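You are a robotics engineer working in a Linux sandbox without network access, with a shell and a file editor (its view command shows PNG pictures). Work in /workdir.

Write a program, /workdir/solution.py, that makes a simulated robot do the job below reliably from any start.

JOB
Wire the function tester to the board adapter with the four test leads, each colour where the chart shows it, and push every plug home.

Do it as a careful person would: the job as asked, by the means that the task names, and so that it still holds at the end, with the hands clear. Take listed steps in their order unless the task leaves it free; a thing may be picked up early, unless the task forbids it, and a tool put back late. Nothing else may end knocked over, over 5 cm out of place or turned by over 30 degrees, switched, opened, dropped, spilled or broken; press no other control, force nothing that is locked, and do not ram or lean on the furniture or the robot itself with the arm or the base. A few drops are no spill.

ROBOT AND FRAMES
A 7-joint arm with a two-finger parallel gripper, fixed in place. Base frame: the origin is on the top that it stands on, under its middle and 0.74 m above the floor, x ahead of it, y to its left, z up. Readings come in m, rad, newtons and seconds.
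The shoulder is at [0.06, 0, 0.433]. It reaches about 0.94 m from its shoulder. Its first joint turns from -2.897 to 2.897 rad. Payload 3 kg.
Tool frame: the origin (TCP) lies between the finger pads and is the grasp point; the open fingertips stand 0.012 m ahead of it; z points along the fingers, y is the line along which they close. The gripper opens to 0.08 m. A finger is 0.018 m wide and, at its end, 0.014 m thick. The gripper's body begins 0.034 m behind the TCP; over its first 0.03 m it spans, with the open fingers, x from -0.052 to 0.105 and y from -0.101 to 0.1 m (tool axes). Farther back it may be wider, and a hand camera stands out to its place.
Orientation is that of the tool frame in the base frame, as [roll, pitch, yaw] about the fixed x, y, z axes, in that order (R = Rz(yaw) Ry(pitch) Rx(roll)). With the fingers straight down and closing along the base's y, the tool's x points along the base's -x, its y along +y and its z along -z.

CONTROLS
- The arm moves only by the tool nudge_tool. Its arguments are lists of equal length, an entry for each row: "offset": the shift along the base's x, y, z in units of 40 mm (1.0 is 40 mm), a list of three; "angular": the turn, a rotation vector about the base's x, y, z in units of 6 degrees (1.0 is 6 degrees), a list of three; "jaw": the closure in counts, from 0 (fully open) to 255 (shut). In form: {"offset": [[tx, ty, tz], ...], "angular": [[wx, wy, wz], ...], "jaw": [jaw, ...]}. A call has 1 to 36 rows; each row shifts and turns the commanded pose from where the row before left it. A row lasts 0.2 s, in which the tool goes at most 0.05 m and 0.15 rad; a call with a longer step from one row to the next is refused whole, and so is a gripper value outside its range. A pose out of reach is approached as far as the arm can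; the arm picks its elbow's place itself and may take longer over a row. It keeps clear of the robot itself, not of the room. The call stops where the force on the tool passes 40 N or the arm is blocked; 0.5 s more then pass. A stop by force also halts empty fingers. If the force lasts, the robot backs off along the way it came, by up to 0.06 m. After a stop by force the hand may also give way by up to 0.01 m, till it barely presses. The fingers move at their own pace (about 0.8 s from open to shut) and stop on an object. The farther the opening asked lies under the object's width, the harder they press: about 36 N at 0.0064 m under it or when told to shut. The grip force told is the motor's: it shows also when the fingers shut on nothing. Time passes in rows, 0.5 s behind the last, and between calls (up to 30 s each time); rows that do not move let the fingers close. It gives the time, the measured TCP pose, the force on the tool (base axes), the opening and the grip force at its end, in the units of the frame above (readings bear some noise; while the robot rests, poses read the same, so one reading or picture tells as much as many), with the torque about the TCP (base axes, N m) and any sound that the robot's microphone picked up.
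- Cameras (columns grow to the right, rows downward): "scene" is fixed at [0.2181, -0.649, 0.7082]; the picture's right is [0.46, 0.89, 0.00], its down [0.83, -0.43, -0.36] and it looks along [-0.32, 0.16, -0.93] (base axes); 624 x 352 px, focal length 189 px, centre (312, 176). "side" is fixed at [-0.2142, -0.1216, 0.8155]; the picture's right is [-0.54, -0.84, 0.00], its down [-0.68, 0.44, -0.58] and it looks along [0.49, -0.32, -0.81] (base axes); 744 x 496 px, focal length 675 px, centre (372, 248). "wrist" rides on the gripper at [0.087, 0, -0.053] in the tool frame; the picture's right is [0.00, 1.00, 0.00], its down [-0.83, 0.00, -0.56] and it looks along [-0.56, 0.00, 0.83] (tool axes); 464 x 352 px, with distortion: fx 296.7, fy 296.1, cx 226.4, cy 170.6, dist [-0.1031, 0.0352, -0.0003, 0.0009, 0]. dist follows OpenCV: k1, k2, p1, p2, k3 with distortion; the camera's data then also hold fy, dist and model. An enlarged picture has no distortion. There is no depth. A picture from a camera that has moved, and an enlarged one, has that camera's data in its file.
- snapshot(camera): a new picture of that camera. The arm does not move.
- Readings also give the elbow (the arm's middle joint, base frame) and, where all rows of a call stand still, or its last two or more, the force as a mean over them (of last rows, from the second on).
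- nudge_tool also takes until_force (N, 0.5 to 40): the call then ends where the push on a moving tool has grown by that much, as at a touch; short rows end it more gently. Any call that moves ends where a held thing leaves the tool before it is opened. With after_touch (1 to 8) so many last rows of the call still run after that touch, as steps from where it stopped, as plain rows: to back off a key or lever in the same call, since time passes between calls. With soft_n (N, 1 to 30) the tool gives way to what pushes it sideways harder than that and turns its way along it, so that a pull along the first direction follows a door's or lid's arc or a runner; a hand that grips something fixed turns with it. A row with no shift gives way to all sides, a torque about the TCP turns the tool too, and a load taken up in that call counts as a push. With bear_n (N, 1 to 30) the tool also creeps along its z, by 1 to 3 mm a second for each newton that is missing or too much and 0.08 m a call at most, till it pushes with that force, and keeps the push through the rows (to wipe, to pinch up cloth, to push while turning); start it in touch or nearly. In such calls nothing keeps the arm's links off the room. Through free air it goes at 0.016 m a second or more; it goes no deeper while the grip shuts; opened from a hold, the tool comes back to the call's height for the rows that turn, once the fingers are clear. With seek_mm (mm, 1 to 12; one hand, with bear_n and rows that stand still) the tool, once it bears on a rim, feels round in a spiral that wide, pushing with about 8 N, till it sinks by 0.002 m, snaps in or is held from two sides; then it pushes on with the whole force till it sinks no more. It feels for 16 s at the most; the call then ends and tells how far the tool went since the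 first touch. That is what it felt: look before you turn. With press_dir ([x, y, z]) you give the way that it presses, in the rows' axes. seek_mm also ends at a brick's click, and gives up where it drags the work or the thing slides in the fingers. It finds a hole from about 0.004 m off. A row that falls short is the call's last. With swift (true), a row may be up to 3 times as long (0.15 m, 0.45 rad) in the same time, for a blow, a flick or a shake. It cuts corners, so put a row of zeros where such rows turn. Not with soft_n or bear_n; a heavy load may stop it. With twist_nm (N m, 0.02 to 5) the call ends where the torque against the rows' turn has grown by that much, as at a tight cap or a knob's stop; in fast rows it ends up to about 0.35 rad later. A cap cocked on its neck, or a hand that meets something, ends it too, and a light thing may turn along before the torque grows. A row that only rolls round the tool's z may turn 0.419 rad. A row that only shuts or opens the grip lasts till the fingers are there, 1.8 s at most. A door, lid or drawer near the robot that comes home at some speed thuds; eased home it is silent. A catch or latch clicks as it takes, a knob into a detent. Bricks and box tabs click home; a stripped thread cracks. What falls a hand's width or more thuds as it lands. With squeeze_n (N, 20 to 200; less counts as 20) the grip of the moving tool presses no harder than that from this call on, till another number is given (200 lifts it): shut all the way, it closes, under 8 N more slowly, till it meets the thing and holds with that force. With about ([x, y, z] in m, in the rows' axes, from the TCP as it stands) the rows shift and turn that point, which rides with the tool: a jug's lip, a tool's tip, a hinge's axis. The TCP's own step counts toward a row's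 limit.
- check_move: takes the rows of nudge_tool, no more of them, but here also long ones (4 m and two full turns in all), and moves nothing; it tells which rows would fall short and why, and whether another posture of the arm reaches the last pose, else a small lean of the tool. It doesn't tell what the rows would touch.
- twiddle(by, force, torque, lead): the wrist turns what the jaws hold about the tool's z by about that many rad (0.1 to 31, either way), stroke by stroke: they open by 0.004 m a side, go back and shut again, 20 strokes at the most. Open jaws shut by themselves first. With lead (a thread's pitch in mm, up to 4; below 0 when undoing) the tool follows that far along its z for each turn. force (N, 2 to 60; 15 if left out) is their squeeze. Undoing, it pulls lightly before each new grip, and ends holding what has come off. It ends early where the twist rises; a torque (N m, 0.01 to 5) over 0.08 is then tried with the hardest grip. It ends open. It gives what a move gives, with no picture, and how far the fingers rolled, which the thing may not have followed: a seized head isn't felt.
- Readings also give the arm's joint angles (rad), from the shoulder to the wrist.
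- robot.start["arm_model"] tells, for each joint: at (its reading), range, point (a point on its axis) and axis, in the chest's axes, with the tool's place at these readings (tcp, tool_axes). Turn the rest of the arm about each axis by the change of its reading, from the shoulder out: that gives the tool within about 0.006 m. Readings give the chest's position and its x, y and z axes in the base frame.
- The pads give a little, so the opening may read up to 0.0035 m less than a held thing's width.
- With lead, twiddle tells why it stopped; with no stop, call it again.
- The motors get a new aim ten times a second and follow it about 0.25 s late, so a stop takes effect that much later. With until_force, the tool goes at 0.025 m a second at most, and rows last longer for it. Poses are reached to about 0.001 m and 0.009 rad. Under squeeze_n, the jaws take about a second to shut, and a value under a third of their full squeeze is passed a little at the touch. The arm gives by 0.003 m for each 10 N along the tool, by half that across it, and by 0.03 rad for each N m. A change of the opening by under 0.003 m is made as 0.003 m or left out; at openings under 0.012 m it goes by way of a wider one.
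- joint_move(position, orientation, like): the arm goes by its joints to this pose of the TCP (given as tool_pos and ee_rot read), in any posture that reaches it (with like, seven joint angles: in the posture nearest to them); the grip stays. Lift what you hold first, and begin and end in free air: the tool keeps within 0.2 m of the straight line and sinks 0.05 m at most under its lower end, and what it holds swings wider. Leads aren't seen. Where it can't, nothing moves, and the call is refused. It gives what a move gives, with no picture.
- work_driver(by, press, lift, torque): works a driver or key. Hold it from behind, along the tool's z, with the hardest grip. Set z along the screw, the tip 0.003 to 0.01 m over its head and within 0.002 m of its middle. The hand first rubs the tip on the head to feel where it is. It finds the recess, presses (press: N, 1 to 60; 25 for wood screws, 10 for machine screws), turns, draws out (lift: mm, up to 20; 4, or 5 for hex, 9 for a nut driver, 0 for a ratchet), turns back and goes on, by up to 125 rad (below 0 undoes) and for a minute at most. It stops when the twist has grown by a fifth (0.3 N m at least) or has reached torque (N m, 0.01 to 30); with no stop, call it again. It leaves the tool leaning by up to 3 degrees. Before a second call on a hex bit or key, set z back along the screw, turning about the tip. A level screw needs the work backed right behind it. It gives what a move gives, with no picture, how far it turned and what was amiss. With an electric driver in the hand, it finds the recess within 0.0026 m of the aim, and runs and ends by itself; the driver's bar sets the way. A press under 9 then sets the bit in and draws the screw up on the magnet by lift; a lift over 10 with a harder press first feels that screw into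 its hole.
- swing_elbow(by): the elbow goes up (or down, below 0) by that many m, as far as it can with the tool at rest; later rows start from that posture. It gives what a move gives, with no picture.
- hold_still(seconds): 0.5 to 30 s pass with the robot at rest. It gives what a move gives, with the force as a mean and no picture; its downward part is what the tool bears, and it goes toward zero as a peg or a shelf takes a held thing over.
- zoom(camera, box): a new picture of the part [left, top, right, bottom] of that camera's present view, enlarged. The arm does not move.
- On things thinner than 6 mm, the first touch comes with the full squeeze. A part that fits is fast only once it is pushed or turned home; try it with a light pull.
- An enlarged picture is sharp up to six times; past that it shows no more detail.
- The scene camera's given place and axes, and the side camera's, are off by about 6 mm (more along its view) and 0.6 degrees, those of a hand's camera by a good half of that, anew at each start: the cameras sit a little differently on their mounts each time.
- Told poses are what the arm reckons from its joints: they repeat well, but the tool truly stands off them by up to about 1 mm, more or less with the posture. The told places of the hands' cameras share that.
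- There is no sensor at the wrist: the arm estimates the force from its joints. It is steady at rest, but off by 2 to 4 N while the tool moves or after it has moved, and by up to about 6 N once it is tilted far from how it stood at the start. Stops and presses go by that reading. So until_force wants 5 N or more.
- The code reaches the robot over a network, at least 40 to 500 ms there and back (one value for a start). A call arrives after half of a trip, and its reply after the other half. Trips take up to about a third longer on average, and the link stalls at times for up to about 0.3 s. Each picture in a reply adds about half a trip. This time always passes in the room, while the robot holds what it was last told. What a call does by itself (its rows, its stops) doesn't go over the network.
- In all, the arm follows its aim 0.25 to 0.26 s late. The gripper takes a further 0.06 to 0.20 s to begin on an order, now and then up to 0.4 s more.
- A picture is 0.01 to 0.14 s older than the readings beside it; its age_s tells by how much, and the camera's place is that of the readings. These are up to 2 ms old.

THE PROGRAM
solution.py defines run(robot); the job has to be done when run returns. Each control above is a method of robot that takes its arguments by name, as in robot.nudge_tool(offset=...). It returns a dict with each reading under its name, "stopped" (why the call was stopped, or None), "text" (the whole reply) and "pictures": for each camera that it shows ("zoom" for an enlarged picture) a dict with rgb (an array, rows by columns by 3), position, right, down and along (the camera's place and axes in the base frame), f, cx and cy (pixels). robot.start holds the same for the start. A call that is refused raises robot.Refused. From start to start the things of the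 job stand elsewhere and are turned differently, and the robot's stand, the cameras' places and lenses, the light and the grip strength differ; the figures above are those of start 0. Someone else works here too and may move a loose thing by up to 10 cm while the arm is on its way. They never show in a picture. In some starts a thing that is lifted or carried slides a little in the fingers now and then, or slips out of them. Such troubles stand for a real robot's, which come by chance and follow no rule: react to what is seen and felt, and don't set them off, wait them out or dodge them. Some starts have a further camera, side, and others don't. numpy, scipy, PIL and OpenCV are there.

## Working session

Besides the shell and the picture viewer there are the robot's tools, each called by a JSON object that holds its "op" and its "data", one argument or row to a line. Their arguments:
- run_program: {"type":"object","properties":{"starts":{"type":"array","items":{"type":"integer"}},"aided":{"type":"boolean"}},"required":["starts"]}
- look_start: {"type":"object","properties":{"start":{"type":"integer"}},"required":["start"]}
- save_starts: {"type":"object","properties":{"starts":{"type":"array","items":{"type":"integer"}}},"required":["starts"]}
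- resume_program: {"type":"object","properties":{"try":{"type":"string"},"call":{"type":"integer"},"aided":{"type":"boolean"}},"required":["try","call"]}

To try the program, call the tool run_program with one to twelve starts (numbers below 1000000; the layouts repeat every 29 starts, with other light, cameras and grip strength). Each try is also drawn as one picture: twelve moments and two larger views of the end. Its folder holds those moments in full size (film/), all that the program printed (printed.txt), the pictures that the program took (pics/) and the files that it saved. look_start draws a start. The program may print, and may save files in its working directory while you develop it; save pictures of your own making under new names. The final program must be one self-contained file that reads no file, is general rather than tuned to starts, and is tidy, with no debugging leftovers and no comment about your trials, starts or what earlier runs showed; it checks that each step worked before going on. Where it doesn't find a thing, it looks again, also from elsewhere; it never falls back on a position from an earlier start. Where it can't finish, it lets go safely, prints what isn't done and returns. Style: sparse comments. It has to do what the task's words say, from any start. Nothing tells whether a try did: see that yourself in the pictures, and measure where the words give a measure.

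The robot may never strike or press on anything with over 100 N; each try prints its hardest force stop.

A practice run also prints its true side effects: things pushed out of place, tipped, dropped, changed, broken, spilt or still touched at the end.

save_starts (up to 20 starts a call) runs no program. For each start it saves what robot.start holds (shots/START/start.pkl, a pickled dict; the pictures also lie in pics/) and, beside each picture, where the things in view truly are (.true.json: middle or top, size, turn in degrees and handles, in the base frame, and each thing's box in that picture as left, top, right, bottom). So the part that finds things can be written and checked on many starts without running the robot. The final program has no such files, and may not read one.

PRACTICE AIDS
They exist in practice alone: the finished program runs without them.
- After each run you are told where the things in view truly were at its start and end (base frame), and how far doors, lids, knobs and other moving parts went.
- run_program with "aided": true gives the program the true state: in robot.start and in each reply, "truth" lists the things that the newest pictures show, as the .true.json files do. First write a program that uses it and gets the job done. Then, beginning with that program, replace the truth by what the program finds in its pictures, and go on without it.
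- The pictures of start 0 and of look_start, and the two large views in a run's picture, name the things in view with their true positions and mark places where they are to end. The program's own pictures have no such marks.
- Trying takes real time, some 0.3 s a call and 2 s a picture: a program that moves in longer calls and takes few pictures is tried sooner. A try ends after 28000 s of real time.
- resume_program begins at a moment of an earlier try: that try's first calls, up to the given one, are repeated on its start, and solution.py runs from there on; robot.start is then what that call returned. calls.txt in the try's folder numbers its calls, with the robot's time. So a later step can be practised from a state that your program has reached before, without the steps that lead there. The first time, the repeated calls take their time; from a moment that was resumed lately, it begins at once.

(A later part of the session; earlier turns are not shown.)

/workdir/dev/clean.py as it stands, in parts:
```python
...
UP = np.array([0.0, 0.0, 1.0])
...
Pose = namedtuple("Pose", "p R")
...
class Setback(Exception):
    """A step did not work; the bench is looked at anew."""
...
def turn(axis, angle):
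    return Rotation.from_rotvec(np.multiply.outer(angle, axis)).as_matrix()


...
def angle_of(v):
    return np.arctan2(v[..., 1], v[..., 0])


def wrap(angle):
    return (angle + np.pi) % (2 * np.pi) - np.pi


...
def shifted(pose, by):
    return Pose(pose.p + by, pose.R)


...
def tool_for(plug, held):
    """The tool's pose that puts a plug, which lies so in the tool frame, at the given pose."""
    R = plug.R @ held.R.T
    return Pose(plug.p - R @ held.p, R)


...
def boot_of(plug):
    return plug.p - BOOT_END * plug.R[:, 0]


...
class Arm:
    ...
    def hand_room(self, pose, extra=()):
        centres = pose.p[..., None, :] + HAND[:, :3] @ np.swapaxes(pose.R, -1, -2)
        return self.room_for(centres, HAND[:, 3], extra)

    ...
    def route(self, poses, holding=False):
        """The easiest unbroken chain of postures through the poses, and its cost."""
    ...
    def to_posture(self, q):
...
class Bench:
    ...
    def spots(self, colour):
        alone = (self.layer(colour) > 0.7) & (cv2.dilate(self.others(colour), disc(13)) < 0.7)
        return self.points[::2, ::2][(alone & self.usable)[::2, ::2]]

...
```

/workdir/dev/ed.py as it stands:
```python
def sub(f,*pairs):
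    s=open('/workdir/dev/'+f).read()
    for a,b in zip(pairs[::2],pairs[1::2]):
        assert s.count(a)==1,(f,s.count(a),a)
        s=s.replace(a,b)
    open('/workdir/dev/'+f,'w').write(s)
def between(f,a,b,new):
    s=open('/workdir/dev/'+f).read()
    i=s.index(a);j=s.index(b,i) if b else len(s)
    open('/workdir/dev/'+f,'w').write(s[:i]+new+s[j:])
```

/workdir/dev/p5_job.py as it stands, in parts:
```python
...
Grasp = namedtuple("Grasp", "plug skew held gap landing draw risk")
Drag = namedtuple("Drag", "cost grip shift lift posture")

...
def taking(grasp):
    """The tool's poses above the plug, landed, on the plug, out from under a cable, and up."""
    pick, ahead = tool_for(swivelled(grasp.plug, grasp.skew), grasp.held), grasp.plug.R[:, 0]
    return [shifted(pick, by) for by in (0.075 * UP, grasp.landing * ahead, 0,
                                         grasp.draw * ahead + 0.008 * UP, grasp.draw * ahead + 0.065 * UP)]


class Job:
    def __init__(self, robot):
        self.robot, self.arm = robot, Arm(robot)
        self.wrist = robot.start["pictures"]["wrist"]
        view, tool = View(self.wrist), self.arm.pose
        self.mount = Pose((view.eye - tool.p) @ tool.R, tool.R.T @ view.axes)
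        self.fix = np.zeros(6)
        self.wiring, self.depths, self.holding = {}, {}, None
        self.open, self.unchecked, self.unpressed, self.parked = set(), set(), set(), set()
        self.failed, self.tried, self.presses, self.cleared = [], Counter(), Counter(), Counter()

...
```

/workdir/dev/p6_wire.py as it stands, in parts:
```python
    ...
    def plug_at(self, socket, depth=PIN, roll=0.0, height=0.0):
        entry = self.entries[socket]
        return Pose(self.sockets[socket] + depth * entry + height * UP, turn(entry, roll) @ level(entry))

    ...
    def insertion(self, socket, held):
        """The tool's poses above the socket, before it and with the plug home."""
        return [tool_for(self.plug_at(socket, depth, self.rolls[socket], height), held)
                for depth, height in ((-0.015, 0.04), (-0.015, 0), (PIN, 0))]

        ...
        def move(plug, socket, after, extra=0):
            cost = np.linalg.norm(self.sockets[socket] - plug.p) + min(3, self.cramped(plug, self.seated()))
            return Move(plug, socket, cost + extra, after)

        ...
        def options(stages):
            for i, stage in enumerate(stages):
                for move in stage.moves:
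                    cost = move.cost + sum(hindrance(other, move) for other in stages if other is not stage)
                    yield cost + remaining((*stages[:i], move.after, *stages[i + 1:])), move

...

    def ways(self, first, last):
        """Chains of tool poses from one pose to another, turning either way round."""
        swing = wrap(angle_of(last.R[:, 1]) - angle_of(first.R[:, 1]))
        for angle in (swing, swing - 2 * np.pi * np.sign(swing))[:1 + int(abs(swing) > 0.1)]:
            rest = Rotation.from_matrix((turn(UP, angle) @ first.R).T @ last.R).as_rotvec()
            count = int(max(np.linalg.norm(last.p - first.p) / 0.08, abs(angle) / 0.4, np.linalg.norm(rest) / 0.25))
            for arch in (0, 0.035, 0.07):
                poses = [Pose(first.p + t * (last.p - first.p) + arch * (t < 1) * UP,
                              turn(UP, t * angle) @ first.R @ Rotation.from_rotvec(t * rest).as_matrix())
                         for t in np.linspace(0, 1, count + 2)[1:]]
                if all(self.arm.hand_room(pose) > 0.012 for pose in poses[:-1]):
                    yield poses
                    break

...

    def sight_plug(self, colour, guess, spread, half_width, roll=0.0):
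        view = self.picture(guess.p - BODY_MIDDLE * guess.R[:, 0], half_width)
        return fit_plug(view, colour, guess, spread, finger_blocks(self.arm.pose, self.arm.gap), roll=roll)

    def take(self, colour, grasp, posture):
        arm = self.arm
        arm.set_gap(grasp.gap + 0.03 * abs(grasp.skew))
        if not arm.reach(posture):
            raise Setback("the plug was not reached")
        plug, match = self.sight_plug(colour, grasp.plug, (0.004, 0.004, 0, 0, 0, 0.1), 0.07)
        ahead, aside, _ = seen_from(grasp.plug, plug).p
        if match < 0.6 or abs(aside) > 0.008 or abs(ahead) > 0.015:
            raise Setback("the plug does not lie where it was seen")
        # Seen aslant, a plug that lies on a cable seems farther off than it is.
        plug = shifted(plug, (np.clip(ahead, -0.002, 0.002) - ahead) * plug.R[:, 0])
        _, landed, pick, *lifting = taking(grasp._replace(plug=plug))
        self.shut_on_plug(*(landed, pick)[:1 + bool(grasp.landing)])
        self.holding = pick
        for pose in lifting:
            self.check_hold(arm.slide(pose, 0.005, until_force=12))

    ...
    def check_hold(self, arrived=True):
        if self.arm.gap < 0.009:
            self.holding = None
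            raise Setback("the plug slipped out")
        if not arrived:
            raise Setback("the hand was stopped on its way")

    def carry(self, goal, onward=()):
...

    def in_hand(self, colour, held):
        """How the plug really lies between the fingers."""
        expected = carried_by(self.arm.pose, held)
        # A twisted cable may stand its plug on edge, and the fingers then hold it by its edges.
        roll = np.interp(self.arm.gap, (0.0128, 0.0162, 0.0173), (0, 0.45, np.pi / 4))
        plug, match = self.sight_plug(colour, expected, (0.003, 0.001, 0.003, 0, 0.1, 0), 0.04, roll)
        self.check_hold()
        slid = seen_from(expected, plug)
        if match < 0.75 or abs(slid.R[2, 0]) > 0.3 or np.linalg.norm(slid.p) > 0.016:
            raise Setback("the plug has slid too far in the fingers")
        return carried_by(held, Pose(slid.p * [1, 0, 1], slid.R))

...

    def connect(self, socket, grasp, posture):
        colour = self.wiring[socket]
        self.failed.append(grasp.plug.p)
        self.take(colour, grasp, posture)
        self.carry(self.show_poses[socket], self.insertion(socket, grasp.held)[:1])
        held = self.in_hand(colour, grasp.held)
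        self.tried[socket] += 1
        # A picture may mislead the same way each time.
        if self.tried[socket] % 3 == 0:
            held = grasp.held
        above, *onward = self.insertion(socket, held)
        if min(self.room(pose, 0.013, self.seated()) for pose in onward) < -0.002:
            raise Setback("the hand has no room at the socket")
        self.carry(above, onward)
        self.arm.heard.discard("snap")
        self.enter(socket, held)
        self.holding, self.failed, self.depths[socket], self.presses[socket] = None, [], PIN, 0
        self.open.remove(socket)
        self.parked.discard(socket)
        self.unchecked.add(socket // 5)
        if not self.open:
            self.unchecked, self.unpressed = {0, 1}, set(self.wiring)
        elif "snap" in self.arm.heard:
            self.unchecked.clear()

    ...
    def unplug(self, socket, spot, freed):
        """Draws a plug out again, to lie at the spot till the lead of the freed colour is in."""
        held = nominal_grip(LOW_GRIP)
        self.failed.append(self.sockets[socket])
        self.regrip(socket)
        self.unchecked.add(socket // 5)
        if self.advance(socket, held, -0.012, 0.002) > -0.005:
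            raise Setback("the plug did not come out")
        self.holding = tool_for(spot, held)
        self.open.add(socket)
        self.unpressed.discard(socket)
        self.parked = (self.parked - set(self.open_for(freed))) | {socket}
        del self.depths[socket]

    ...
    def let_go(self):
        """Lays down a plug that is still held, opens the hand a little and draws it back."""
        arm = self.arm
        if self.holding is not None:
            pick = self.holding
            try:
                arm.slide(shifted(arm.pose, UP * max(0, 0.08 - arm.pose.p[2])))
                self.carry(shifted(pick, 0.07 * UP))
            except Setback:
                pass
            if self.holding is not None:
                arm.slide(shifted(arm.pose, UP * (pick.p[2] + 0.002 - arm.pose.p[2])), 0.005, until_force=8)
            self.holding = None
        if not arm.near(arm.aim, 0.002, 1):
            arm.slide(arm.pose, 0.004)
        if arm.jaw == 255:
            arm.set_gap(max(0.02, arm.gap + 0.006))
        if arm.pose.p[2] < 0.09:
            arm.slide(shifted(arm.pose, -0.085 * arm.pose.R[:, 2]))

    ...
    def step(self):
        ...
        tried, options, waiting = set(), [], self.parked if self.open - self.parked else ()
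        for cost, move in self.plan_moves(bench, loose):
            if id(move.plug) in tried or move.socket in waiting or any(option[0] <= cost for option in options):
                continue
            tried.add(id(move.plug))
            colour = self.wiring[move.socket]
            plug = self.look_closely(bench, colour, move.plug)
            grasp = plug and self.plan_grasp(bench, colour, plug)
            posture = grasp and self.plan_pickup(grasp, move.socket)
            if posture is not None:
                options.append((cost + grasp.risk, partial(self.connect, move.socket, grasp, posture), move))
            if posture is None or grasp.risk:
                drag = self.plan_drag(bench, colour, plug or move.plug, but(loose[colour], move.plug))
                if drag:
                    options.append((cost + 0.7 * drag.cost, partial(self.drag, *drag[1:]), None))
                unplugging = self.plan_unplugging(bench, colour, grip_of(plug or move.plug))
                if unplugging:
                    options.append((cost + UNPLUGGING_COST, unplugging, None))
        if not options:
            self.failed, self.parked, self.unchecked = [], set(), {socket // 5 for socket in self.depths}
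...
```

```bash
cd /workdir/dev && cat p4_leads.py && cat dbg.py h.py ev.sh tr.sh build.sh resume.sh
```

```text
def surroundings(rgb, window, ignore=None):
    """The picture with small things taken out."""
    if ignore is not None and not ignore.all():
        rgb = rgb[tuple(distance_transform_edt(ignore, return_distances=False, return_indices=True))]
    return cv2.medianBlur(np.ascontiguousarray(rgb), min(int(window) // 2 * 2 + 1, 201)).astype(np.float32)


def colour_evidence(rgb, ground):
    """How much each pixel, set against the ground, looks like each lead colour; a lead gives 1 or more."""
    r, g, b = cv2.split(np.log((rgb + np.float32(8)) / (ground + 8)))
    red, yellow, blue = r - np.maximum(g, b), np.minimum(r, g) - b, (b - (r + g) / 2) / 0.75
    black = -np.max([r, g, b], 0) / 0.9 - np.maximum(0, np.max([red, yellow, blue], 0) - 0.3)
    # Black with a sheen is no darker than a shadow, but greyer than the bluish mat.
    sheen = (r + g + b < -0.3) & (cv2.dilate(np.maximum(red, yellow), disc(5)) < 0.45)
    return np.maximum(0, np.dstack([red, yellow, blue, black + 4 * sheen * np.clip(r - (g + b) / 2 - 0.02, 0, 0.15)]))


def plane_points(corner, right, down, width, height):
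    """A grid of millimetres."""
    rows, columns = np.mgrid[:height, :width][..., None] / 1000
    return corner + columns * right + rows * down


def read_chart(view, centre, along, upward):
    """The colour of each used socket, from the chart's row of dots, or None."""
    image = view.warp(view.rgb, plane_points(centre - 0.28 * along + 0.16 * upward, along, -upward, 560, 320))
    dots, colours = [], []
    for colour, layer in zip(COLOURS, cv2.split(colour_evidence(image, surroundings(image, 51)))):
        blobs = cv2.morphologyEx((layer > 0.5).astype(np.uint8), cv2.MORPH_OPEN, disc(9))
        _, _, stats, centres = cv2.connectedComponentsWithStats(blobs)
        for area, spot in zip(stats[1:, cv2.CC_STAT_AREA], centres[1:]):
            if area < 500:
                dots.append(spot)
                colours.append(colour)
    grey, slots = cv2.GaussianBlur(image.mean(2), (0, 0), 2), np.r_[0:5, 5.73:10]
    best, wiring = 0, None
    for (a, b), first, last in product(product(dots, repeat=2), (0, 1), (8, 9)):
        pitch = (b - a) / (slots[last] - slots[first])
        if not (22 < pitch[0] < 55 and abs(pitch[1]) < 0.3 * pitch[0]):
            continue
        spots = a + np.outer(slots - slots[first], pitch)
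        apart = np.linalg.norm(spots[:, None] - dots, axis=2)
        used = apart.min(1) < 0.22 * pitch[0]
        found = {int(k): colours[apart[k].argmin()] for k in np.flatnonzero(used)}
        if sorted((colour, k // 5) for k, colour in found.items()) == sorted(product(COLOURS, (0, 1))):
            whiteness = sample(grey, spots[~used]).min()
            if whiteness > best:
                best, wiring = whiteness, found
    return wiring


def patch(xs, ys):
    return np.array([(x, y, 0) for x in xs for y in ys]) / 1000


# Points of a plug seen from above: those that should show its colour, and those that should not.
BODY = patch(range(-45, -16, 2), (-4, 0, 4))
OUTLINE = [(patch(range(-45, -16, 2), (-4, 4)), 1.0), (patch(range(-70, -49, 2), (0,)), 0.5),
           (patch(range(-10, -1, 2), (-4, 0, 4)), -0.4), (patch(range(-60, -52, 2), (-7, 7)), -0.25),
           (patch(range(-46, -15, 5), (-11, 11)), -0.35)]


class Bench:
    """A map of the lead colours before the boxes, in millimetres; `hanging` are those with a plug in a socket."""

    def __init__(self, origin, inward, hanging):
        along = np.cross(inward, UP)
        self.corner = origin - 0.55 * along + 0.15 * inward + PLUG_HALF * UP
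        self.axes, self.hanging = np.stack([along, -inward], 1), hanging
        self.points = plane_points(self.corner, along, -inward, 1100, 600)
        self.layers, self.range = np.zeros((600, 1100, 4), np.float32), np.full((600, 1100), np.inf)
        self.ahead = (origin - self.points) @ inward
        self.usable = (self.ahead > -0.07) & (self.ahead < BENCH_DEPTH)
        self.anything = self.tall = self.layers.max(2)

    def add(self, view, screens):
        hidden = cv2.dilate(view.cover(corners(block) for block in screens), disc(7))
        distance = np.linalg.norm(self.points - view.eye, axis=2)
        nearer = (view.warp(255 - 255 * hidden, self.points) == 255) & (distance < self.range)
        ground = surroundings(view.rgb, 0.06 * view.f / view.eye[2], hidden)
        evidence = np.minimum(1, colour_evidence(view.rgb, ground))
        evidence[..., :3] *= np.minimum(1, 2 - 2 * evidence[..., 3:])  # the hue of black is mere grain
        self.layers[nearer], self.range[nearer] = view.warp(evidence, self.points)[nearer], distance[nearer]
        self.anything = cv2.morphologyEx(self.layers.max(2), cv2.MORPH_CLOSE, disc(5))
        self.tall = np.max([cv2.morphologyEx(self.anything, cv2.MORPH_OPEN, disc(9)),
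                            *(self.layer(colour) * (self.ahead < HANGING) for colour in self.hanging)], 0)

    def layer(self, colour):
        return self.layers[..., COLOURS.index(colour)]

    def at(self, layer, points):
        return sample(layer, (points - self.corner) @ self.axes * 1000)

    def under(self, layer, pose, points):
        """The layer's values at points given in the frame of one or many poses."""
        return self.at(layer, pose.p[..., None, :] + points @ np.swapaxes(pose.R, -1, -2))

    def spots(self, colour):
        alone = (self.layer(colour) > 0.7) & (cv2.dilate(self.others(colour), disc(13)) < 0.7)
        return self.points[::2, ::2][(alone & self.usable)[::2, ::2]]

    def others(self, colour):
        """The lead colours but this one; black counts less, as shadows pass for it."""
        weights = [0 if other == colour else 0.65 if other == "black" else 1 for other in COLOURS]
        return np.max([weight * self.layer(other) for weight, other in zip(weights, COLOURS)], 0)

    def plugs(self, colour, count):
        layer = np.ascontiguousarray(self.layer(colour))
        layer_or_cover = np.maximum(layer, 0.6 * self.others(colour))
        solid = cv2.morphologyEx(self.anything, cv2.MORPH_CLOSE, disc(7))
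        core = (cv2.blur(layer, (13, 21)) > 0.15) & (cv2.erode(solid, disc(7)) > 0.4) & self.usable
        spots = self.points[::2, ::2][core[::2, ::2]][:4000]
        headings = bearing(np.radians(np.arange(0, 360, 5)))
        poses = Pose(spots[:, None] + BODY_MIDDLE * headings, level(headings))
        score = sum(weight * self.under(layer_or_cover if weight > 0 else layer, poses, points).mean(-1)
                    for points, weight in OUTLINE)
        score[(self.under(solid, poses, BODY) > 0.4).mean(-1) < 0.85] = 0
        score[self.under(layer, poses, BODY).mean(-1) < 0.35] = 0
        found = []
        while len(found) < count and score.size and score.max() > 0.7:
            i, k = np.unravel_index(score.argmax(), score.shape)
            found.append(Pose(poses.p[i, k], poses.R[k]))
            score[distance_to(plug_block(found[-1]), spots) < 0.003] = 0
        return found

    def cable(self, colour, plug):
        """Points a centimetre apart along the cable, from the plug's boot on."""
        path, angle = [boot_of(plug)], angle_of(-plug.R[:, 0])
        bends, ahead = np.linspace(-0.6, 0.6, 25), np.arange(0.004, 0.021, 0.002)[:, None]
        while len(path) < LEAD_LENGTH / 0.01:
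            for gap in (0, 0.015, 0.03):
                rays = path[-1] + bearing(angle + bends)[:, None] * (gap + ahead)
                support = self.at(self.layer(colour), rays).mean(1) - 0.15 * np.abs(bends) - 12 * gap
                if support.max() > 0.2:
                    break
            else:
                break
            angle += bends[support.argmax()]
            path.append(path[-1] + 0.01 * bearing(angle))

    def crossings(self, colour, plugs):
        """For each other colour, the places where that lead lies on top of the cable of these plugs."""
        trace = np.concatenate([spaced(self.cable(colour, plug)[:48 // len(plugs)], 0.001) for plug in plugs])
        own = self.at(cv2.dilate(self.layer(colour), disc(3)), trace)
        return {other: trace[self.at(self.layer(other), trace) > own + 0.3] for other in COLOURS if other != colour}

    def far_end(self, colour, plug):
        """Where the other plug of this plug's lead should lie, going by the cable; None if that is not seen."""
        spots = self.spots(colour)
        if len(spots):
            start = spots[np.linalg.norm(spots - boot_of(plug) + 0.02 * plug.R[:, 0], axis=1).argmin()]
            cable = self.cable(colour, shifted(plug, start - boot_of(plug)))
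            if len(cable) > 12:
                heading = flat(cable[-3] - cable[-7])
                return Pose(cable[-5] + BOOT_END * heading, level(heading))
        return None

    def clearances(self, colour, piece):
        """Maps of the distance to other leads and to anything tall, once this piece of a lead has gone."""
        pixels = np.round((piece - self.corner) @ self.axes * 1000).astype(np.int32)
        gone = cv2.polylines(np.zeros(self.tall.shape, np.uint8), [pixels], False, 1, 23) > (self.others(colour) > 0.6)
        return [distance_transform_edt((layer < 0.6) | gone) / 1000 for layer in (self.others(colour), self.tall)]


PLUG_BODY = np.concatenate([corners(Block((-BODY_MIDDLE, 0, 0), (BODY_END - BODY_MIDDLE, PLUG_HALF, PLUG_HALF) - bevel))
                            for bevel in 0.002 * (1 - np.eye(3))])


def fit_plug(view, colour, guess, spread, screens, nearby=(), roll=0.0):
    """Fits the silhouette of the plug's body; `spread` is the doubt in its own x, y, z, roll, pitch and yaw.

    Gives the pose and how much of the silhouette shows the plug's colour."""
    hidden, pixel = view.cover(map(corners, screens)), view.metres_per_pixel(plug_block(guess).centre)
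    ignore = view.cover(corners(block._replace(radius=0.003)) for block in (*screens, *nearby, plug_block(guess)))
    ground = surroundings(view.rgb, 0.04 / pixel, ignore)
    light = ground.mean(2, keepdims=True)
    tint = np.median(ground / (light + 1), (0, 1))
    evidence = colour_evidence(view.rgb, np.maximum(light, np.median(light)) * tint)[..., COLOURS.index(colour)]
    across = np.subtract(*view.project(plug_block(guess).centre + np.outer((0.001, 0), guess.R[:, 1])))
    for operation, millimetres in ((cv2.MORPH_CLOSE, 3), (cv2.MORPH_OPEN, 9)):
        evidence = cv2.morphologyEx(evidence, operation, stroke(millimetres * across))
    free, spread = np.flatnonzero(spread), np.array(spread, float)

    def moved(x):
        change = np.zeros(6)
        change[free] = x * spread[free]
        R = guess.R @ Rotation.from_rotvec(change[3:]).as_matrix()
        return Pose(guess.p + guess.R @ change[:3] + BODY_MIDDLE * (R[:, 0] - guess.R[:, 0]), R)

    def silhouette(x):
        plug = moved(x)
        return view.cover([plug.p + PLUG_BODY @ (plug.R @ turn([1, 0, 0], roll)).T])

    def misfit(x):
        return 0.003 * x @ x - np.vdot(weight, silhouette(x)) / expected.sum()

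    expected = silhouette(np.zeros(len(free))) > hidden
    if not expected.any():
        return guess, 0.0
    evidence = np.minimum(1, evidence / np.clip(np.median(evidence[expected]), 0.7, 1.5 if colour == "black" else 1))
    weight = (2 * evidence - 1) * (1 - hidden)
    x = min(np.random.default_rng(0).normal(size=(200, len(free))), key=misfit)
    for size in (1.0, -0.5, 0.2):
        simplex = np.r_[[x], x + size * np.eye(len(x))]
        x = minimize(misfit, x, method="Nelder-Mead", options=dict(initial_simplex=simplex, xatol=0.02, maxfev=200)).x
    shown = silhouette(x) * (1 - hidden)
    return moved(x), np.vdot(evidence, shown) / max(shown.sum(), 0.3 * expected.sum())


def pin_depth(view, colour, socket, entry):
    """How deep a plug's pin is in a socket, going by the edges at both ends of the plug's body."""
    step, reach = 2e-4, 8
    xs, ys = np.arange(-0.054, 0.005, step), np.linspace(-0.005, 0.005, 11)
    strip = socket + 0.0035 * UP + xs[:, None, None] * entry + ys[:, None] * np.cross(UP, entry)
    profile = view.warp(view.rgb, strip).mean(1) @ TINTS[colour]
    rise = np.convolve(profile, np.sign(np.arange(reach, -reach - 1, -1)), "valid")
    length = round((BODY_END - PIN) / step)
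    return PIN + xs[reach + length + np.argmax(np.maximum(0, rise[:-length]) * -rise[length:])]


def dragged(chain, shifts, turns):
    """How a lead comes to lie when a hand moves its first link; its last link is a plug.

    `shifts` (step, case, xyz) and `turns` (step, case) count from the start. In each step the lead slides and
    bends as little as it can."""
    points = chain[:, 0] + 1j * chain[:, 1]
    lengths, count = np.abs(np.diff(points)), len(chain) - 1
    start, first = points[0], np.angle(points[1] - points[0])
    angles, points = np.tile(np.unwrap(np.angle(np.diff(points))), (shifts.shape[1], 1)), points[1:]
    friction, stiffness = np.r_[np.ones(count - 2), 4, 4], np.r_[np.ones(count - 2), 20] * 3
    bends, outer = np.diff(np.eye(count), axis=0), np.maximum.outer(range(count), range(count))
    for hand, twist in zip(start + shifts[..., :1] + 1j * shifts[..., 1:2], turns):
        before, bent = points, angles @ bends.T
        angles[:, 0] = first + twist
        for _ in range(6):
            links = lengths * np.exp(1j * angles)
            slid, bending = hand + links.cumsum(1) - before, angles @ bends.T - bent
            grip, resistance = friction / (np.abs(slid) + 0.0005), stiffness / np.sqrt(np.abs(bending) + 0.01)
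            grips, pulls = (np.cumsum(terms[:, ::-1], 1)[:, ::-1] for terms in (grip, grip * slid))
            slope = (links.conj() * pulls).imag + (resistance * bending) @ bends
            curve = ((links[:, :, None] * links[:, None].conj()).real * grips[:, outer]
                     + bends.T @ (resistance[..., None] * bends))
            angles[:, 1:] -= np.linalg.solve(curve[:, 1:, 1:], slope[:, 1:, None])[..., 0]
        points = hand + np.cumsum(lengths * np.exp(1j * angles), 1)
    chains = np.stack([points.real, points.imag, np.full(points.shape, PLUG_HALF)], -1)
    heading = bearing(angles[:, -1])
    return chains, Pose(chains[:, -1] + PIN * heading, level(heading))


def spaced(points, step):
    run = np.r_[0, np.linalg.norm(np.diff(points, axis=0), axis=1).cumsum()]
    marks = np.linspace(0, run[-1], max(2, round(run[-1] / step) + 1))
    return np.stack([np.interp(marks, run, column) for column in points.T], 1)


# ---- development logging
import pickle, time, traceback
np.set_printoptions(precision=3, suppress=True, linewidth=200)
_run = run
def run(robot):
    LOG = []; out = open('trace.txt', 'w'); state = {}
    def say(*a): out.write(' '.join(map(str, a)) + '\n'); out.flush()
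    def brief(v):
        if isinstance(v, Pose): return f'P{np.round(v.p*1000,1).tolist()}'
        if isinstance(v, np.ndarray): return str(np.round(v,3).tolist())
        if isinstance(v, float): return f'{v:.4g}'
        if isinstance(v, (tuple, list)): return '(' + ','.join(brief(x) for x in v) + ')'
        if isinstance(v, dict): return '{' + ','.join(f'{k}:{brief(x)}' for k, x in v.items()) + '}'
        return str(v)[:60] if isinstance(v, (str, int, bool, set, np.generic, type(None))) else type(v).__name__
    stack = []
    def wrap_(cls, name, quiet=False):
        f = getattr(cls, name)
        def g(self, *a, **k):
            if cls is Job: state['job'] = self
            if not quiet: say('  ' * (len(stack) - 1) + '>', name, brief(a) if name in ('connect','drag','sight_plug','press','unplug') else '')
            if name == 'drag' and self.cleared.total() > state.get('cl', 0): say('  CLEARING', 'x')
            if name in ('drag', 'connect', 'unplug'):
                state['cl'] = self.cleared.total()
                b = state['survey'][0]; px = lambda p: tuple(int(x) for x in (p - b.corner) @ b.axes * 1000)
                p, q = (a[0].p, a[0].p + a[1]) if name == 'drag' else (self.sockets[a[0]], a[1].p) if name == 'unplug' else (a[1].plug.p, self.sockets[a[0]])
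                cv2.arrowedLine(state['im'], px(p), px(q), (255, 0, 255) if name != 'connect' else (0, 200, 200), 2)
                cv2.imwrite(f'map{state["n"]:02d}.png', state['im'][50:560, 30:1070, ::-1]); state['drags'] = state.get('drags', 0) + (name == 'drag') + 100 * (name == 'unplug')
            stack.append(name)
            try:
                r = f(self, *a, **k)
            except Setback as e:
                say('  ' * len(stack), '!', e, self.arm.q) if not hasattr(e,'told') else 0; e.told=1; raise
            except Exception:
                if name == 'wire': say(traceback.format_exc()); real_print(traceback.format_exc()[-500:])
                raise
            finally: stack.pop()
            if name == 'review': say('  depths', {s: round(float(x) * 1000, 1) for s, x in self.depths.items() if s // 5 == a[0]}, self.open)
            if name == 'survey': state['survey'] = r; state['n'] = state.get('n', 0) + 1; say('  MAP', state['n'], 'missing' * (len(self.open) - sum(map(len, r[1].values()))))
            if r is not None and not quiet and name != 'survey': say('  ' * len(stack) + '<', name, brief(r))
            if name == 'picture':
                LOG.append(dict(stack=list(stack), picture=r.picture, tool=tuple(self.arm.pose), gap=self.arm.gap, fix=self.fix, truth=state.get('truth'), args=state.get('args'), open=set(self.open), n=state.get('n', 0)))
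                if 'sight_plug' in stack: say('  ' * len(stack), 'pic', len(LOG) - 1)
            if name == 'plan_sockets': say(brief(self.rolls), self.needs_empty)
            if name in ('survey', 'look_closely'):
                b, loose = state['survey']
                im = (255 * (1 - b.layers @ np.array([[0,1,1],[0,.2,1],[1,.7,0],[1,1,1]]))).clip(0, 255).astype(np.uint8)
                im[~np.isfinite(b.range)] = (200, 255, 200)
                for c in COLOURS:
                    for pl in loose[c]:
                        cv2.polylines(im, [np.round((pl.p + np.array([[0,0,0],[-.014,.009,0],[-.048,.009,0],[-.048,-.009,0],[-.014,-.009,0]]) @ pl.R.T - b.corner) @ b.axes * 1000).astype(np.int32)], True, (0,160,0), 2)
                state['im'] = im
                cv2.imwrite(f'map{state["n"]:02d}.png', im[50:560, 30:1070, ::-1])
            return r
        setattr(cls, name, g)
    for n in 'plan_sockets survey look_closely take carry in_hand enter let_go connect drag sight_plug press review wire unplug unjam'.split():
        if hasattr(Job, n): wrap_(Job, n)
    wrap_(Job, 'picture', True)
    for n in ('sight_plug', 'in_hand'):
        def keep(f):
            def g(self, *a, **k):
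                state['args'] = [tuple(x) if isinstance(x, Pose) else x for x in a]
                return f(self, *a, **k)
            return g
        setattr(Job, n, keep(getattr(Job, n)))
    class Spy:
        Refused = robot.Refused; start = robot.start; count = 0
        def __getattr__(self, name):
            def call(**k):
                Spy.count += 1
                try: r = getattr(robot, name)(**k)
                except robot.Refused as e:
                    say('   REFUSED', name, str(e)[:200], state['job'].arm.q, np.array(k.get('like', 0))); raise
                if 'truth' in r and name in ('zoom', 'snapshot'): state['truth'] = r['truth']
                if name == 'check_move':
                    if 'fall short' in r['text']: say('   SHORT', r['text'][:200])
                elif name == 'nudge_tool' or r.get('stopped'):
                    j = state.get('job'); heard = [l for l in r['text'].split('\n') if 'heard' in l or 'sank' in l or 'first touch' in l]
                    extra = {a: b for a, b in k.items() if a in ('until_force', 'seek_mm')}
                    say('  ' * len(stack), f'#{Spy.count} t{r["time"]:.0f}', name[:5], extra or '', np.round(np.array(r['tool_pos']) * 1000, 1), 'F', np.round(r['wrist_force'], 1), 'gap', round(r['finger_gap'] * 1000, 1), (r['stopped'] or '')[:70], [h[:160] for h in heard] or '')
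                return r
            return call
    global print
    said = []; import builtins; real_print = builtins.print
    def print(text):
        if text not in said: real_print(text)
        said.append(text)
    try:
        _run(Spy())
    except Exception:
        say(traceback.format_exc()); print(traceback.format_exc()[-400:])
    finally:
        j = state.get('job')
        pickle.dump(dict(log=LOG, **{k: getattr(j, k, None) for k in ('fix', 'origin', 'inward', 'sockets', 'entries', 'wiring')}), open('log.pkl', 'wb'))
        real_print('END open', j and j.open, 'time', j and j.arm.reply['time'], 'calls', Spy.count, 'setbacks', len(said), 'drags', state.get('drags'))
exec(open('/workdir/dev/off.py').read())
def at_map(j,d,n,close=True):
    g=[e for e in d['log'] if e['stack'][-1:]==['survey'] and e['n']==n-1]
    j.open=set(g[0]['open']);j.depths={s:PIN for s in set(j.wiring)-j.open}
    if close: g+=[e for e in d['log'] if e['stack'][-1:]==['look_closely'] and e['n']==n]
    b=Bench(j.origin,j.inward,{j.wiring[s] for s in set(j.wiring)-j.open})
    for e in g: b.add(View(e['picture'],e['fix']),[*STAND,*j.boxes,*j.seated(),*finger_blocks(Pose(*e['tool']),.08)])
    loose={c:b.plugs(c,len(j.open_for(c))) for c in COLOURS}
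    for c,plugs in loose.items():
        if len(plugs)==len(j.open_for(c))-1: plugs+=filter(None,[b.far_end(c,(plugs+j.anchors(c))[0])])
    return b,loose
sh /workdir/dev/tr.sh $1 | grep -v "^ *#" | grep -v "look_closely\|> wire\|> enter\|sight_plug\|plan_sockets\|set(),\|File \|r = f\|raise \|Traceback" | sed 's/^ *REFUSED.*/REF/; s/^> drag (P\[\([-0-9]*\)[.0-9]*, \([-0-9]*\).*\],\[\([-0-9.]*\), \([-0-9.]*\), [-0.]*\],\([.0-9]*\),.*/drag \1,\2 by \3,\4 \5/; s/^> connect (\([0-9]\),(P\[\([-0-9]*\)[.0-9]*, \([-0-9]*\)[^]]*\],\([-0-9.]*\),P\[[^,]*, [^,]*, \([^]]*\)\],\([^)]*\)).*/con\1 \2,\3 \4 h\5 \6/; s/ \[[-0-9. ]*\]$//; s/^> unplug (\([0-9]\),P.\([-0-9]*\)[.0-9]*, \([-0-9]*\).*/UNPLUG\1 \2,\3/; s/> review//; s/> press /pr/; s/ h20.3 0.024,0,0,0$//' | cut -c1-90 | paste -sd' ' | sed 's/ MAP/\n/g; s/  */ /g; s/\( REF\)\{2,\}/ REF+/g' | cut -c1-${2:-330}
# compact trace: tr.sh run [from to]
grep -v "> survey\|> choose\| pic \|gap 80.. *$\|gap 79.. *$\|in_hand\|> carry\|> take\|> let_go\|> sight_plug\|study_chart\|plan_leans" /workdir/runs/$1/trace.txt | sed -e 's/stopped in row \([0-9]*\): the force on the tool changed by as much as was.\{0,5\}/STOP\1 /; s/nudge //; s/until_force/uf/; s/  */ /g; s/, 6.5\]/]/g; s/\(\.[0-9]\)[0-9]\{4,\}/\1/g' | sed -e 's/^\(> connect ([0-9],P\[[^]]*\],[-0-9.]*\),P\[[^,]*, [^,]*, \([^]]*\)\].*/\1 h\2/' | cut -c1-${4:-210} | sed -n "${2:-1},${3:-1000}p"
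cd /workdir/dev
cat p1_base.py p2_arm.py p3_view.py p4_leads.py p5_job.py p6_wire.py > clean.py
if [ "$1" = clean ]; then cp clean.py ../solution.py; else cat clean.py dbg.py > ../solution.py; fi
python -c "import ast;ast.parse(open('/workdir/solution.py').read())"
# resume.sh START RUN: dev build that starts with all plugs taken to be in their sockets
cd /workdir/dev; sh build.sh
python - "$1" "$2" <<'P'
import sys,pickle,numpy as np
s=pickle.load(open(f'/workdir/shots/{sys.argv[1]}/start.pkl','rb'))
d=pickle.load(open(f'/workdir/runs/{sys.argv[2]}/log.pkl','rb'))
m={k:np.array(v).tolist() if not isinstance(v,str) else v for k,v in s['arm_model'].items()}
open('/workdir/solution.py','a').write(f'''

_dev = run
def run(robot):
    st = dict(robot.hold_still(seconds=0.5))
    st['arm_model'] = {m!r}
    st['chest position'] = {np.array(s['chest position']).tolist()!r}
    st['pictures'] = {{n: robot.snapshot(camera=n)['pictures'][n] for n in ('scene', 'wrist')}}
    class R:
        Refused = robot.Refused; start = st
        def __getattr__(self, n): return getattr(robot, n)
    ps = Job.plan_sockets
    def find_boxes(j):
        j.fix = np.array({d['fix'].tolist()}); j.sockets = np.array({d['sockets'].tolist()}); j.entries = np.array({d['entries'].tolist()})
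        j.place_boxes([j.sockets[2], j.sockets[7]], np.array({d['inward'].tolist()})); j.wiring = {d['wiring']!r}; j.open = set(j.wiring)
    def plan_sockets(self):
        ps(self); self.depths = {{s: PIN for s in self.wiring}}; self.open = set(); self.unchecked = {{0, 1}}
    Job.plan_sockets = plan_sockets; Job.find_boxes = find_boxes; Job.study_chart = lambda j: 0
    _dev(R())
''')
P
```

```bash
cd /workdir/dev && mkdir -p bak29 && cp p*.py dbg.py bak29/ && cat ed.py && sed -n 248,256p p6_wire.py && cat x1.py off.py t14.py
```

```text
def sub(f,*pairs):
    s=open('/workdir/dev/'+f).read()
    for a,b in zip(pairs[::2],pairs[1::2]):
        assert s.count(a)==1,(f,s.count(a),a)
        s=s.replace(a,b)
    open('/workdir/dev/'+f,'w').write(s)
def between(f,a,b,new):
    s=open('/workdir/dev/'+f).read()
    i=s.index(a);j=s.index(b,i) if b else len(s)
    open('/workdir/dev/'+f,'w').write(s[:i]+new+s[j:])
        if self.arm.gap < 0.009:
            self.holding = None
            raise Setback("the plug slipped out")
        if not arrived:
            raise Setback("the hand was stopped on its way")

    def carry(self, goal, onward=()):
        for _ in range(3):
            routes = [(*self.arm.route([*way, *onward], holding=True), way) for way in self.ways(self.arm.pose, goal)]
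import numpy as np
from scipy.spatial.transform import Rotation
def run(robot):
    r=robot.hold_still(seconds=0.5); R=Rotation.from_euler('xyz',r['ee_rot']).as_matrix(); jaw=int(255*(1-.02/.08))
    def say(t,r): print(t,np.round(np.array(r['tool_pos'])*1e3,1),np.round(r['wrist_force'],1),round(r['finger_gap']*1e3,1),(r['stopped'] or '')[:50])
    def mv(d,n,jaw,w=(0,0,0),**k):
        r=robot.nudge_tool(offset=[list(np.array(d)/n/.04)]*n,angular=[list(np.array(w)/n/np.radians(6))]*n,jaw=[jaw]*n,**k); say('mv',r); return r
    say('start',r); print(r['joint angles'])
    back=R[:,0]*[1,1,0]; back/=np.linalg.norm(back)
    mv(-.085*R[:,2],6,jaw,until_force=8); robot.snapshot(camera='wrist')
    mv(.07*back-[0,0,.015],8,jaw,until_force=8); robot.snapshot(camera='wrist')
    mv([0,0,.03],4,jaw,until_force=8); robot.snapshot(camera='wrist')
    mv([0,0,.03],4,jaw,until_force=8); robot.snapshot(camera='wrist')
    mv([0,0,.03],4,jaw,until_force=8); robot.snapshot(camera='wrist')
import sys,pickle,time,json;sys.path.insert(0,'/workdir/dev')
from u import mont,start
for f in('p1_base','p2_arm','p3_view','p4_leads'): exec(open(f'/workdir/dev/{f}.py').read())
exec(open('/workdir/dev/p5_job.py').read()+open('/workdir/dev/p6_wire.py').read())
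np.set_printoptions(precision=3,suppress=True,linewidth=200)
def load(r):
    d=pickle.load(open(f'/workdir/runs/{r}/log.pkl','rb'));s=int(r.split('start')[1])
    class R: start=start(s%29)
    j=Job(R);j.fix=d['fix'];j.place_boxes([d['sockets'][2],d['sockets'][7]],d['inward'])
    j.sockets,j.entries,j.wiring=d['sockets'],d['entries'],d['wiring'];j.open=set(j.wiring)
    return j,d
exec(open('/workdir/dev/off.py').read())
def at_map(j,d,n,close=True):
    g=[e for e in d['log'] if e['stack'][-1:]==['survey'] and e['n']==n-1]
    j.open=set(g[0]['open']);j.depths={s:PIN for s in set(j.wiring)-j.open}
    if close: g+=[e for e in d['log'] if e['stack'][-1:]==['look_closely'] and e['n']==n]
    b=Bench(j.origin,j.inward,{j.wiring[s] for s in set(j.wiring)-j.open})
    for e in g: b.add(View(e['picture'],e['fix']),[*STAND,*j.boxes,*j.seated(),*finger_blocks(Pose(*e['tool']),.08)])
    loose={c:b.plugs(c,len(j.open_for(c))) for c in COLOURS}
    for c,plugs in loose.items():
        if len(plugs)==len(j.open_for(c))-1: plugs+=filter(None,[b.far_end(c,(plugs+j.anchors(c))[0])])
    return b,loose
if __name__=='__main__' and len(sys.argv)>2:
  j,d=load(sys.argv[1]);j.plan_sockets()
  un=lambda p:np.round([(p-j.origin)@j.along,(p-j.origin)@j.inward],3).tolist()
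  sd=lambda D:D and f'{D.cost:.1f} at {un(D.grip.p)} by {un(D.shift+j.origin)}'
  for n in map(int,sys.argv[2:]):
    b,loose=at_map(j,d,n);print('map',n,j.open)
    M=j.plan_moves(b,loose);seen=set();best=np.inf
    for C,m in M:
        if id(m.plug) in seen or C>best: continue
        seen.add(id(m.plug));c=j.wiring[m.socket];G=j.from_edge(m.plug.p)>0 and j.plan_grasp(b,c,m.plug)
        s=f'  {c} {un(m.plug.p)} ->{m.socket} cost {C:.2f} grasp {G and [round(float(x),4) for x in G if np.isscalar(x)]}'
        if G:
            best=min(best,C+G.risk);j.cleared=Counter();t=time.time();D=j.plan_clearing(b,loose,m);s+=f' CLEAR {j.cleared} {sd(D)} {time.time()-t:.0f}s'
        if not G or G.risk:
            D=j.plan_drag(b,c,m.plug,but(loose[c],m.plug));s+=f' drag {sd(D)}'
            if D: best=min(best,C+.7*D.cost)
        print(s)
```

```bash
cd /workdir/dev && python - <<'P'
from ed import *
between('p6_wire.py','    def ways(self','    def sight_plug','''    def way(self, first, last, swing):
        """A clear chain of tool poses from one pose to another that turns by about the swing, or None."""
        angle = swing + wrap(angle_of(last.R[:, 1]) - angle_of(first.R[:, 1]) - swing)
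        rest = Rotation.from_matrix((turn(UP, angle) @ first.R).T @ last.R).as_rotvec()
        count = int(max(np.linalg.norm(last.p - first.p) / 0.08, abs(angle) / 0.4, np.linalg.norm(rest) / 0.25))
        for arch in (0, 0.035, 0.07):
            poses = [Pose(first.p + t * (last.p - first.p) + arch * (t < 1) * UP,
                          turn(UP, t * angle) @ first.R @ Rotation.from_rotvec(t * rest).as_matrix())
                     for t in np.linspace(0, 1, count + 2)[1:]]
            if all(self.arm.hand_room(pose) > 0.012 for pose in poses[:-1]):
                return poses
        return None

    def plan_pickup(self, bench, grasp, socket):
        """The posture above the plug and the turn that take it to the socket, with the risk of it all, or None.

        Turned the other way round than its cable leads, a plug may wind the cable round the fingers."""
        plug, goal, poses = grasp.plug, self.plug_at(socket), taking(grasp)
        middle = np.r_[bench.spots(self.wiring[socket]), [boot_of(plug)]].mean(0)
        a, b = angle_of(plug.p - middle), angle_of(goal.p - middle)
        unwinding = wrap(a - angle_of(plug.R[:, 0])) + wrap(b - a) + wrap(angle_of(goal.R[:, 0]) - b)
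        for swing, risk in ((unwinding, 0), (unwinding, 0), (unwinding - np.copysign(2 * np.pi, unwinding), 3)):
            way = self.way(poses[-1], self.show_poses[socket], swing)
            chain = way and self.arm.route(poses + way)[0]
            if chain:
                return Pickup(chain[0], swing, grasp.risk + risk)
        return None

''')
between('p6_wire.py','    def carry(self','    def in_hand','''    def carry(self, goal, onward=(), swing=0.0):
        way = self.way(self.arm.pose, goal, swing)
        routes = (self.arm.route([*way, *onward], holding=True) for _ in range(4 if way else 0))
        chain = next((chain for chain, _ in routes if chain), None)
        if not chain:
            raise Setback("no way was found for the plug")
        for q in chain[:len(way)]:
            heading = angle_of(self.arm.pose.R[:, 1])
            arrived = self.arm.to_posture(q)
            self.swung += wrap(angle_of(self.arm.pose.R[:, 1]) - heading)
            self.check_hold(arrived)

''')
sub('p6_wire.py',
'''    def connect(self, socket, grasp, posture):''','''    def connect(self, socket, grasp, pickup):''',
'''        self.take(colour, grasp, posture)
        self.carry(self.show_poses[socket], self.insertion(socket, grasp.held)[:1])''',
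'''        self.take(colour, grasp, pickup.posture)
        self.carry(self.show_poses[socket], self.insertion(socket, grasp.held)[:1], pickup.swing)''',
'''        self.holding = pick
''','''        self.holding, self.swung = pick, 0.0
''',
'''        self.holding = tool_for(spot, held)
''','''        self.holding, self.swung = tool_for(spot, held), 0.0
''',
'''                self.carry(shifted(pick, 0.07 * UP))''','''                self.carry(shifted(pick, 0.07 * UP), swing=-self.swung)''',
'''            posture = grasp and self.plan_pickup(grasp, move.socket)
            if posture is not None:
                options.append((cost + grasp.risk, partial(self.connect, move.socket, grasp, posture), move))
            if posture is None or grasp.risk:''','''            pickup = grasp and self.plan_pickup(bench, grasp, move.socket)
            if pickup:
                options.append((cost + pickup.risk, partial(self.connect, move.socket, grasp, pickup), move))
            if not pickup or pickup.risk:''')
sub('p5_job.py','''Drag = namedtuple''','''Pickup = namedtuple("Pickup", "posture swing risk")
Drag = namedtuple''',
'''self.wiring, self.depths, self.holding = {}, {}, None''','''self.wiring, self.depths, self.holding, self.swung = {}, {}, None, 0.0''')
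P
grep -n "REFUSED" ../runs/029_*/trace.txt ../runs/024_*/trace.txt | cut -c1-220 | head -20; sh build.sh
```

```text
../runs/029_start104/trace.txt:189:   REFUSED joint_move it found no way there; nothing moved [-0.977  0.066  0.044  2.904  1.056  0.557  0.742] [-2.225  0.565  1.228  2.85  -1.002  0.567 -1.916]
../runs/029_start104/trace.txt:190:   REFUSED joint_move it found no way there; nothing moved [-1.799  0.394  0.826  2.869 -0.304  0.559 -1.042] [-2.225  0.565  1.228  2.85  -1.002  0.567 -1.916]
../runs/029_start109/trace.txt:91:   REFUSED joint_move it found no way there; nothing moved [-0.634  0.054 -0.122  2.902 -0.777  0.572 -0.304] [-2.676  0.448  1.072  2.941 -1.147  0.241 -1.412]
../runs/029_start109/trace.txt:92:   REFUSED joint_move it found no way there; nothing moved [-1.932  0.295  0.627  2.936 -0.979  0.328 -1.07 ] [-2.676  0.448  1.072  2.941 -1.147  0.241 -1.412]
../runs/029_start117/trace.txt:86:   REFUSED joint_move it found no way there; nothing moved [-0.637 -0.571 -0.433  2.817 -0.63   1.283 -0.979] [ 0.567  0.743 -1.393  2.851 -2.038 -0.302  0.503]
../runs/029_start117/trace.txt:87:   REFUSED joint_move it found no way there; nothing moved [ 0.164  0.297 -1.068  2.841 -1.574  0.237  0.019] [ 0.567  0.743 -1.393  2.851 -2.038 -0.302  0.503]
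../runs/029_start117/trace.txt:88:   REFUSED joint_move it found no way there; nothing moved [ 0.234  0.384 -1.129  2.841 -1.674  0.127  0.115] [ 0.325  0.475 -1.198  2.845 -1.76   0.021  0.213]
../runs/029_start117/trace.txt:109:   REFUSED joint_move it found no way there; nothing moved [-0.621  0.024 -0.346  2.951 -0.972  0.529 -0.316] [-2.862  0.409  1.164  2.953 -1.019  0.297 -1.67 ]
../runs/029_start117/trace.txt:110:   REFUSED joint_move it found no way there; nothing moved [-2.063  0.269  0.621  2.955 -0.962  0.365 -1.246] [-2.862  0.409  1.164  2.953 -1.019  0.297 -1.67 ]
../runs/029_start117/trace.txt:188:   REFUSED joint_move it found no way there; nothing moved [-0.916  0.258 -0.222  2.597 -1.25   0.394 -0.714] [-2.747  0.495  0.665  2.958 -1.017  0.37  -2.129]
../runs/029_start117/trace.txt:189:   REFUSED joint_move it found no way there; nothing moved [-2.082  0.405  0.325  2.843 -1.073  0.36  -1.67 ] [-2.747  0.495  0.665  2.958 -1.017  0.37  -2.129]
../runs/029_start117/trace.txt:190:   REFUSED joint_move it found no way there; nothing moved [-2.567  0.463  0.567  2.939 -0.986  0.349 -2.066] [-2.747  0.495  0.665  2.958 -1.017  0.37  -2.129]
../runs/029_start95/trace.txt:163:   REFUSED joint_move it found no way there; nothing moved [-1.131  0.63   0.529  2.618  2.005 -0.361  1.021] [-0.658  0.465 -0.078  2.75   1.253  0.01   1.562]
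../runs/029_start95/trace.txt:188:   REFUSED joint_move it found no way there; nothing moved [-1.29   0.613  0.475  2.52   2.002 -0.325  0.738] [-0.822  0.499 -0.123  2.599  1.285  0.079  1.253]
../runs/029_start95/trace.txt:250:   REFUSED joint_move it found no way there; nothing moved [-1.155  0.058 -0.503  2.911  1.169  0.532  0.354] [-2.245 -0.286  0.971  2.965 -0.695  0.272 -3.648]
../runs/029_start95/trace.txt:251:   REFUSED joint_move it found no way there; nothing moved [-1.808 -0.166  0.391  2.948 -0.115  0.358 -2.292] [-2.245 -0.286  0.971  2.965 -0.695  0.272 -3.648]
../runs/024_start80/trace.txt:278:   REFUSED joint_move it found no way there; nothing moved [-0.719  0.737 -0.133  1.251 -0.403  1.178 -1.438] [-2.163  0.317  1.33   2.864 -1.102  0.822 -0.071]
../runs/024_start80/trace.txt:279:   REFUSED joint_move it found no way there; nothing moved [-1.71   0.473  0.871  2.325 -0.89   0.953 -0.511] [-2.163  0.317  1.33   2.864 -1.102  0.822 -0.071]
../runs/024_start80/trace.txt:280:   REFUSED joint_move it found no way there; nothing moved [-2.012  0.297  1.189  2.763 -1.021  0.806 -0.18 ] [-2.163  0.317  1.33   2.864 -1.102  0.822 -0.071]
../runs/024_start80/trace.txt:281:   REFUSED joint_move it found no way there; nothing moved [-2.012  0.297  1.189  2.763 -1.021  0.806 -0.18 ] [-2.018  0.308  1.246  2.848 -1.141  0.841 -0.525]
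```

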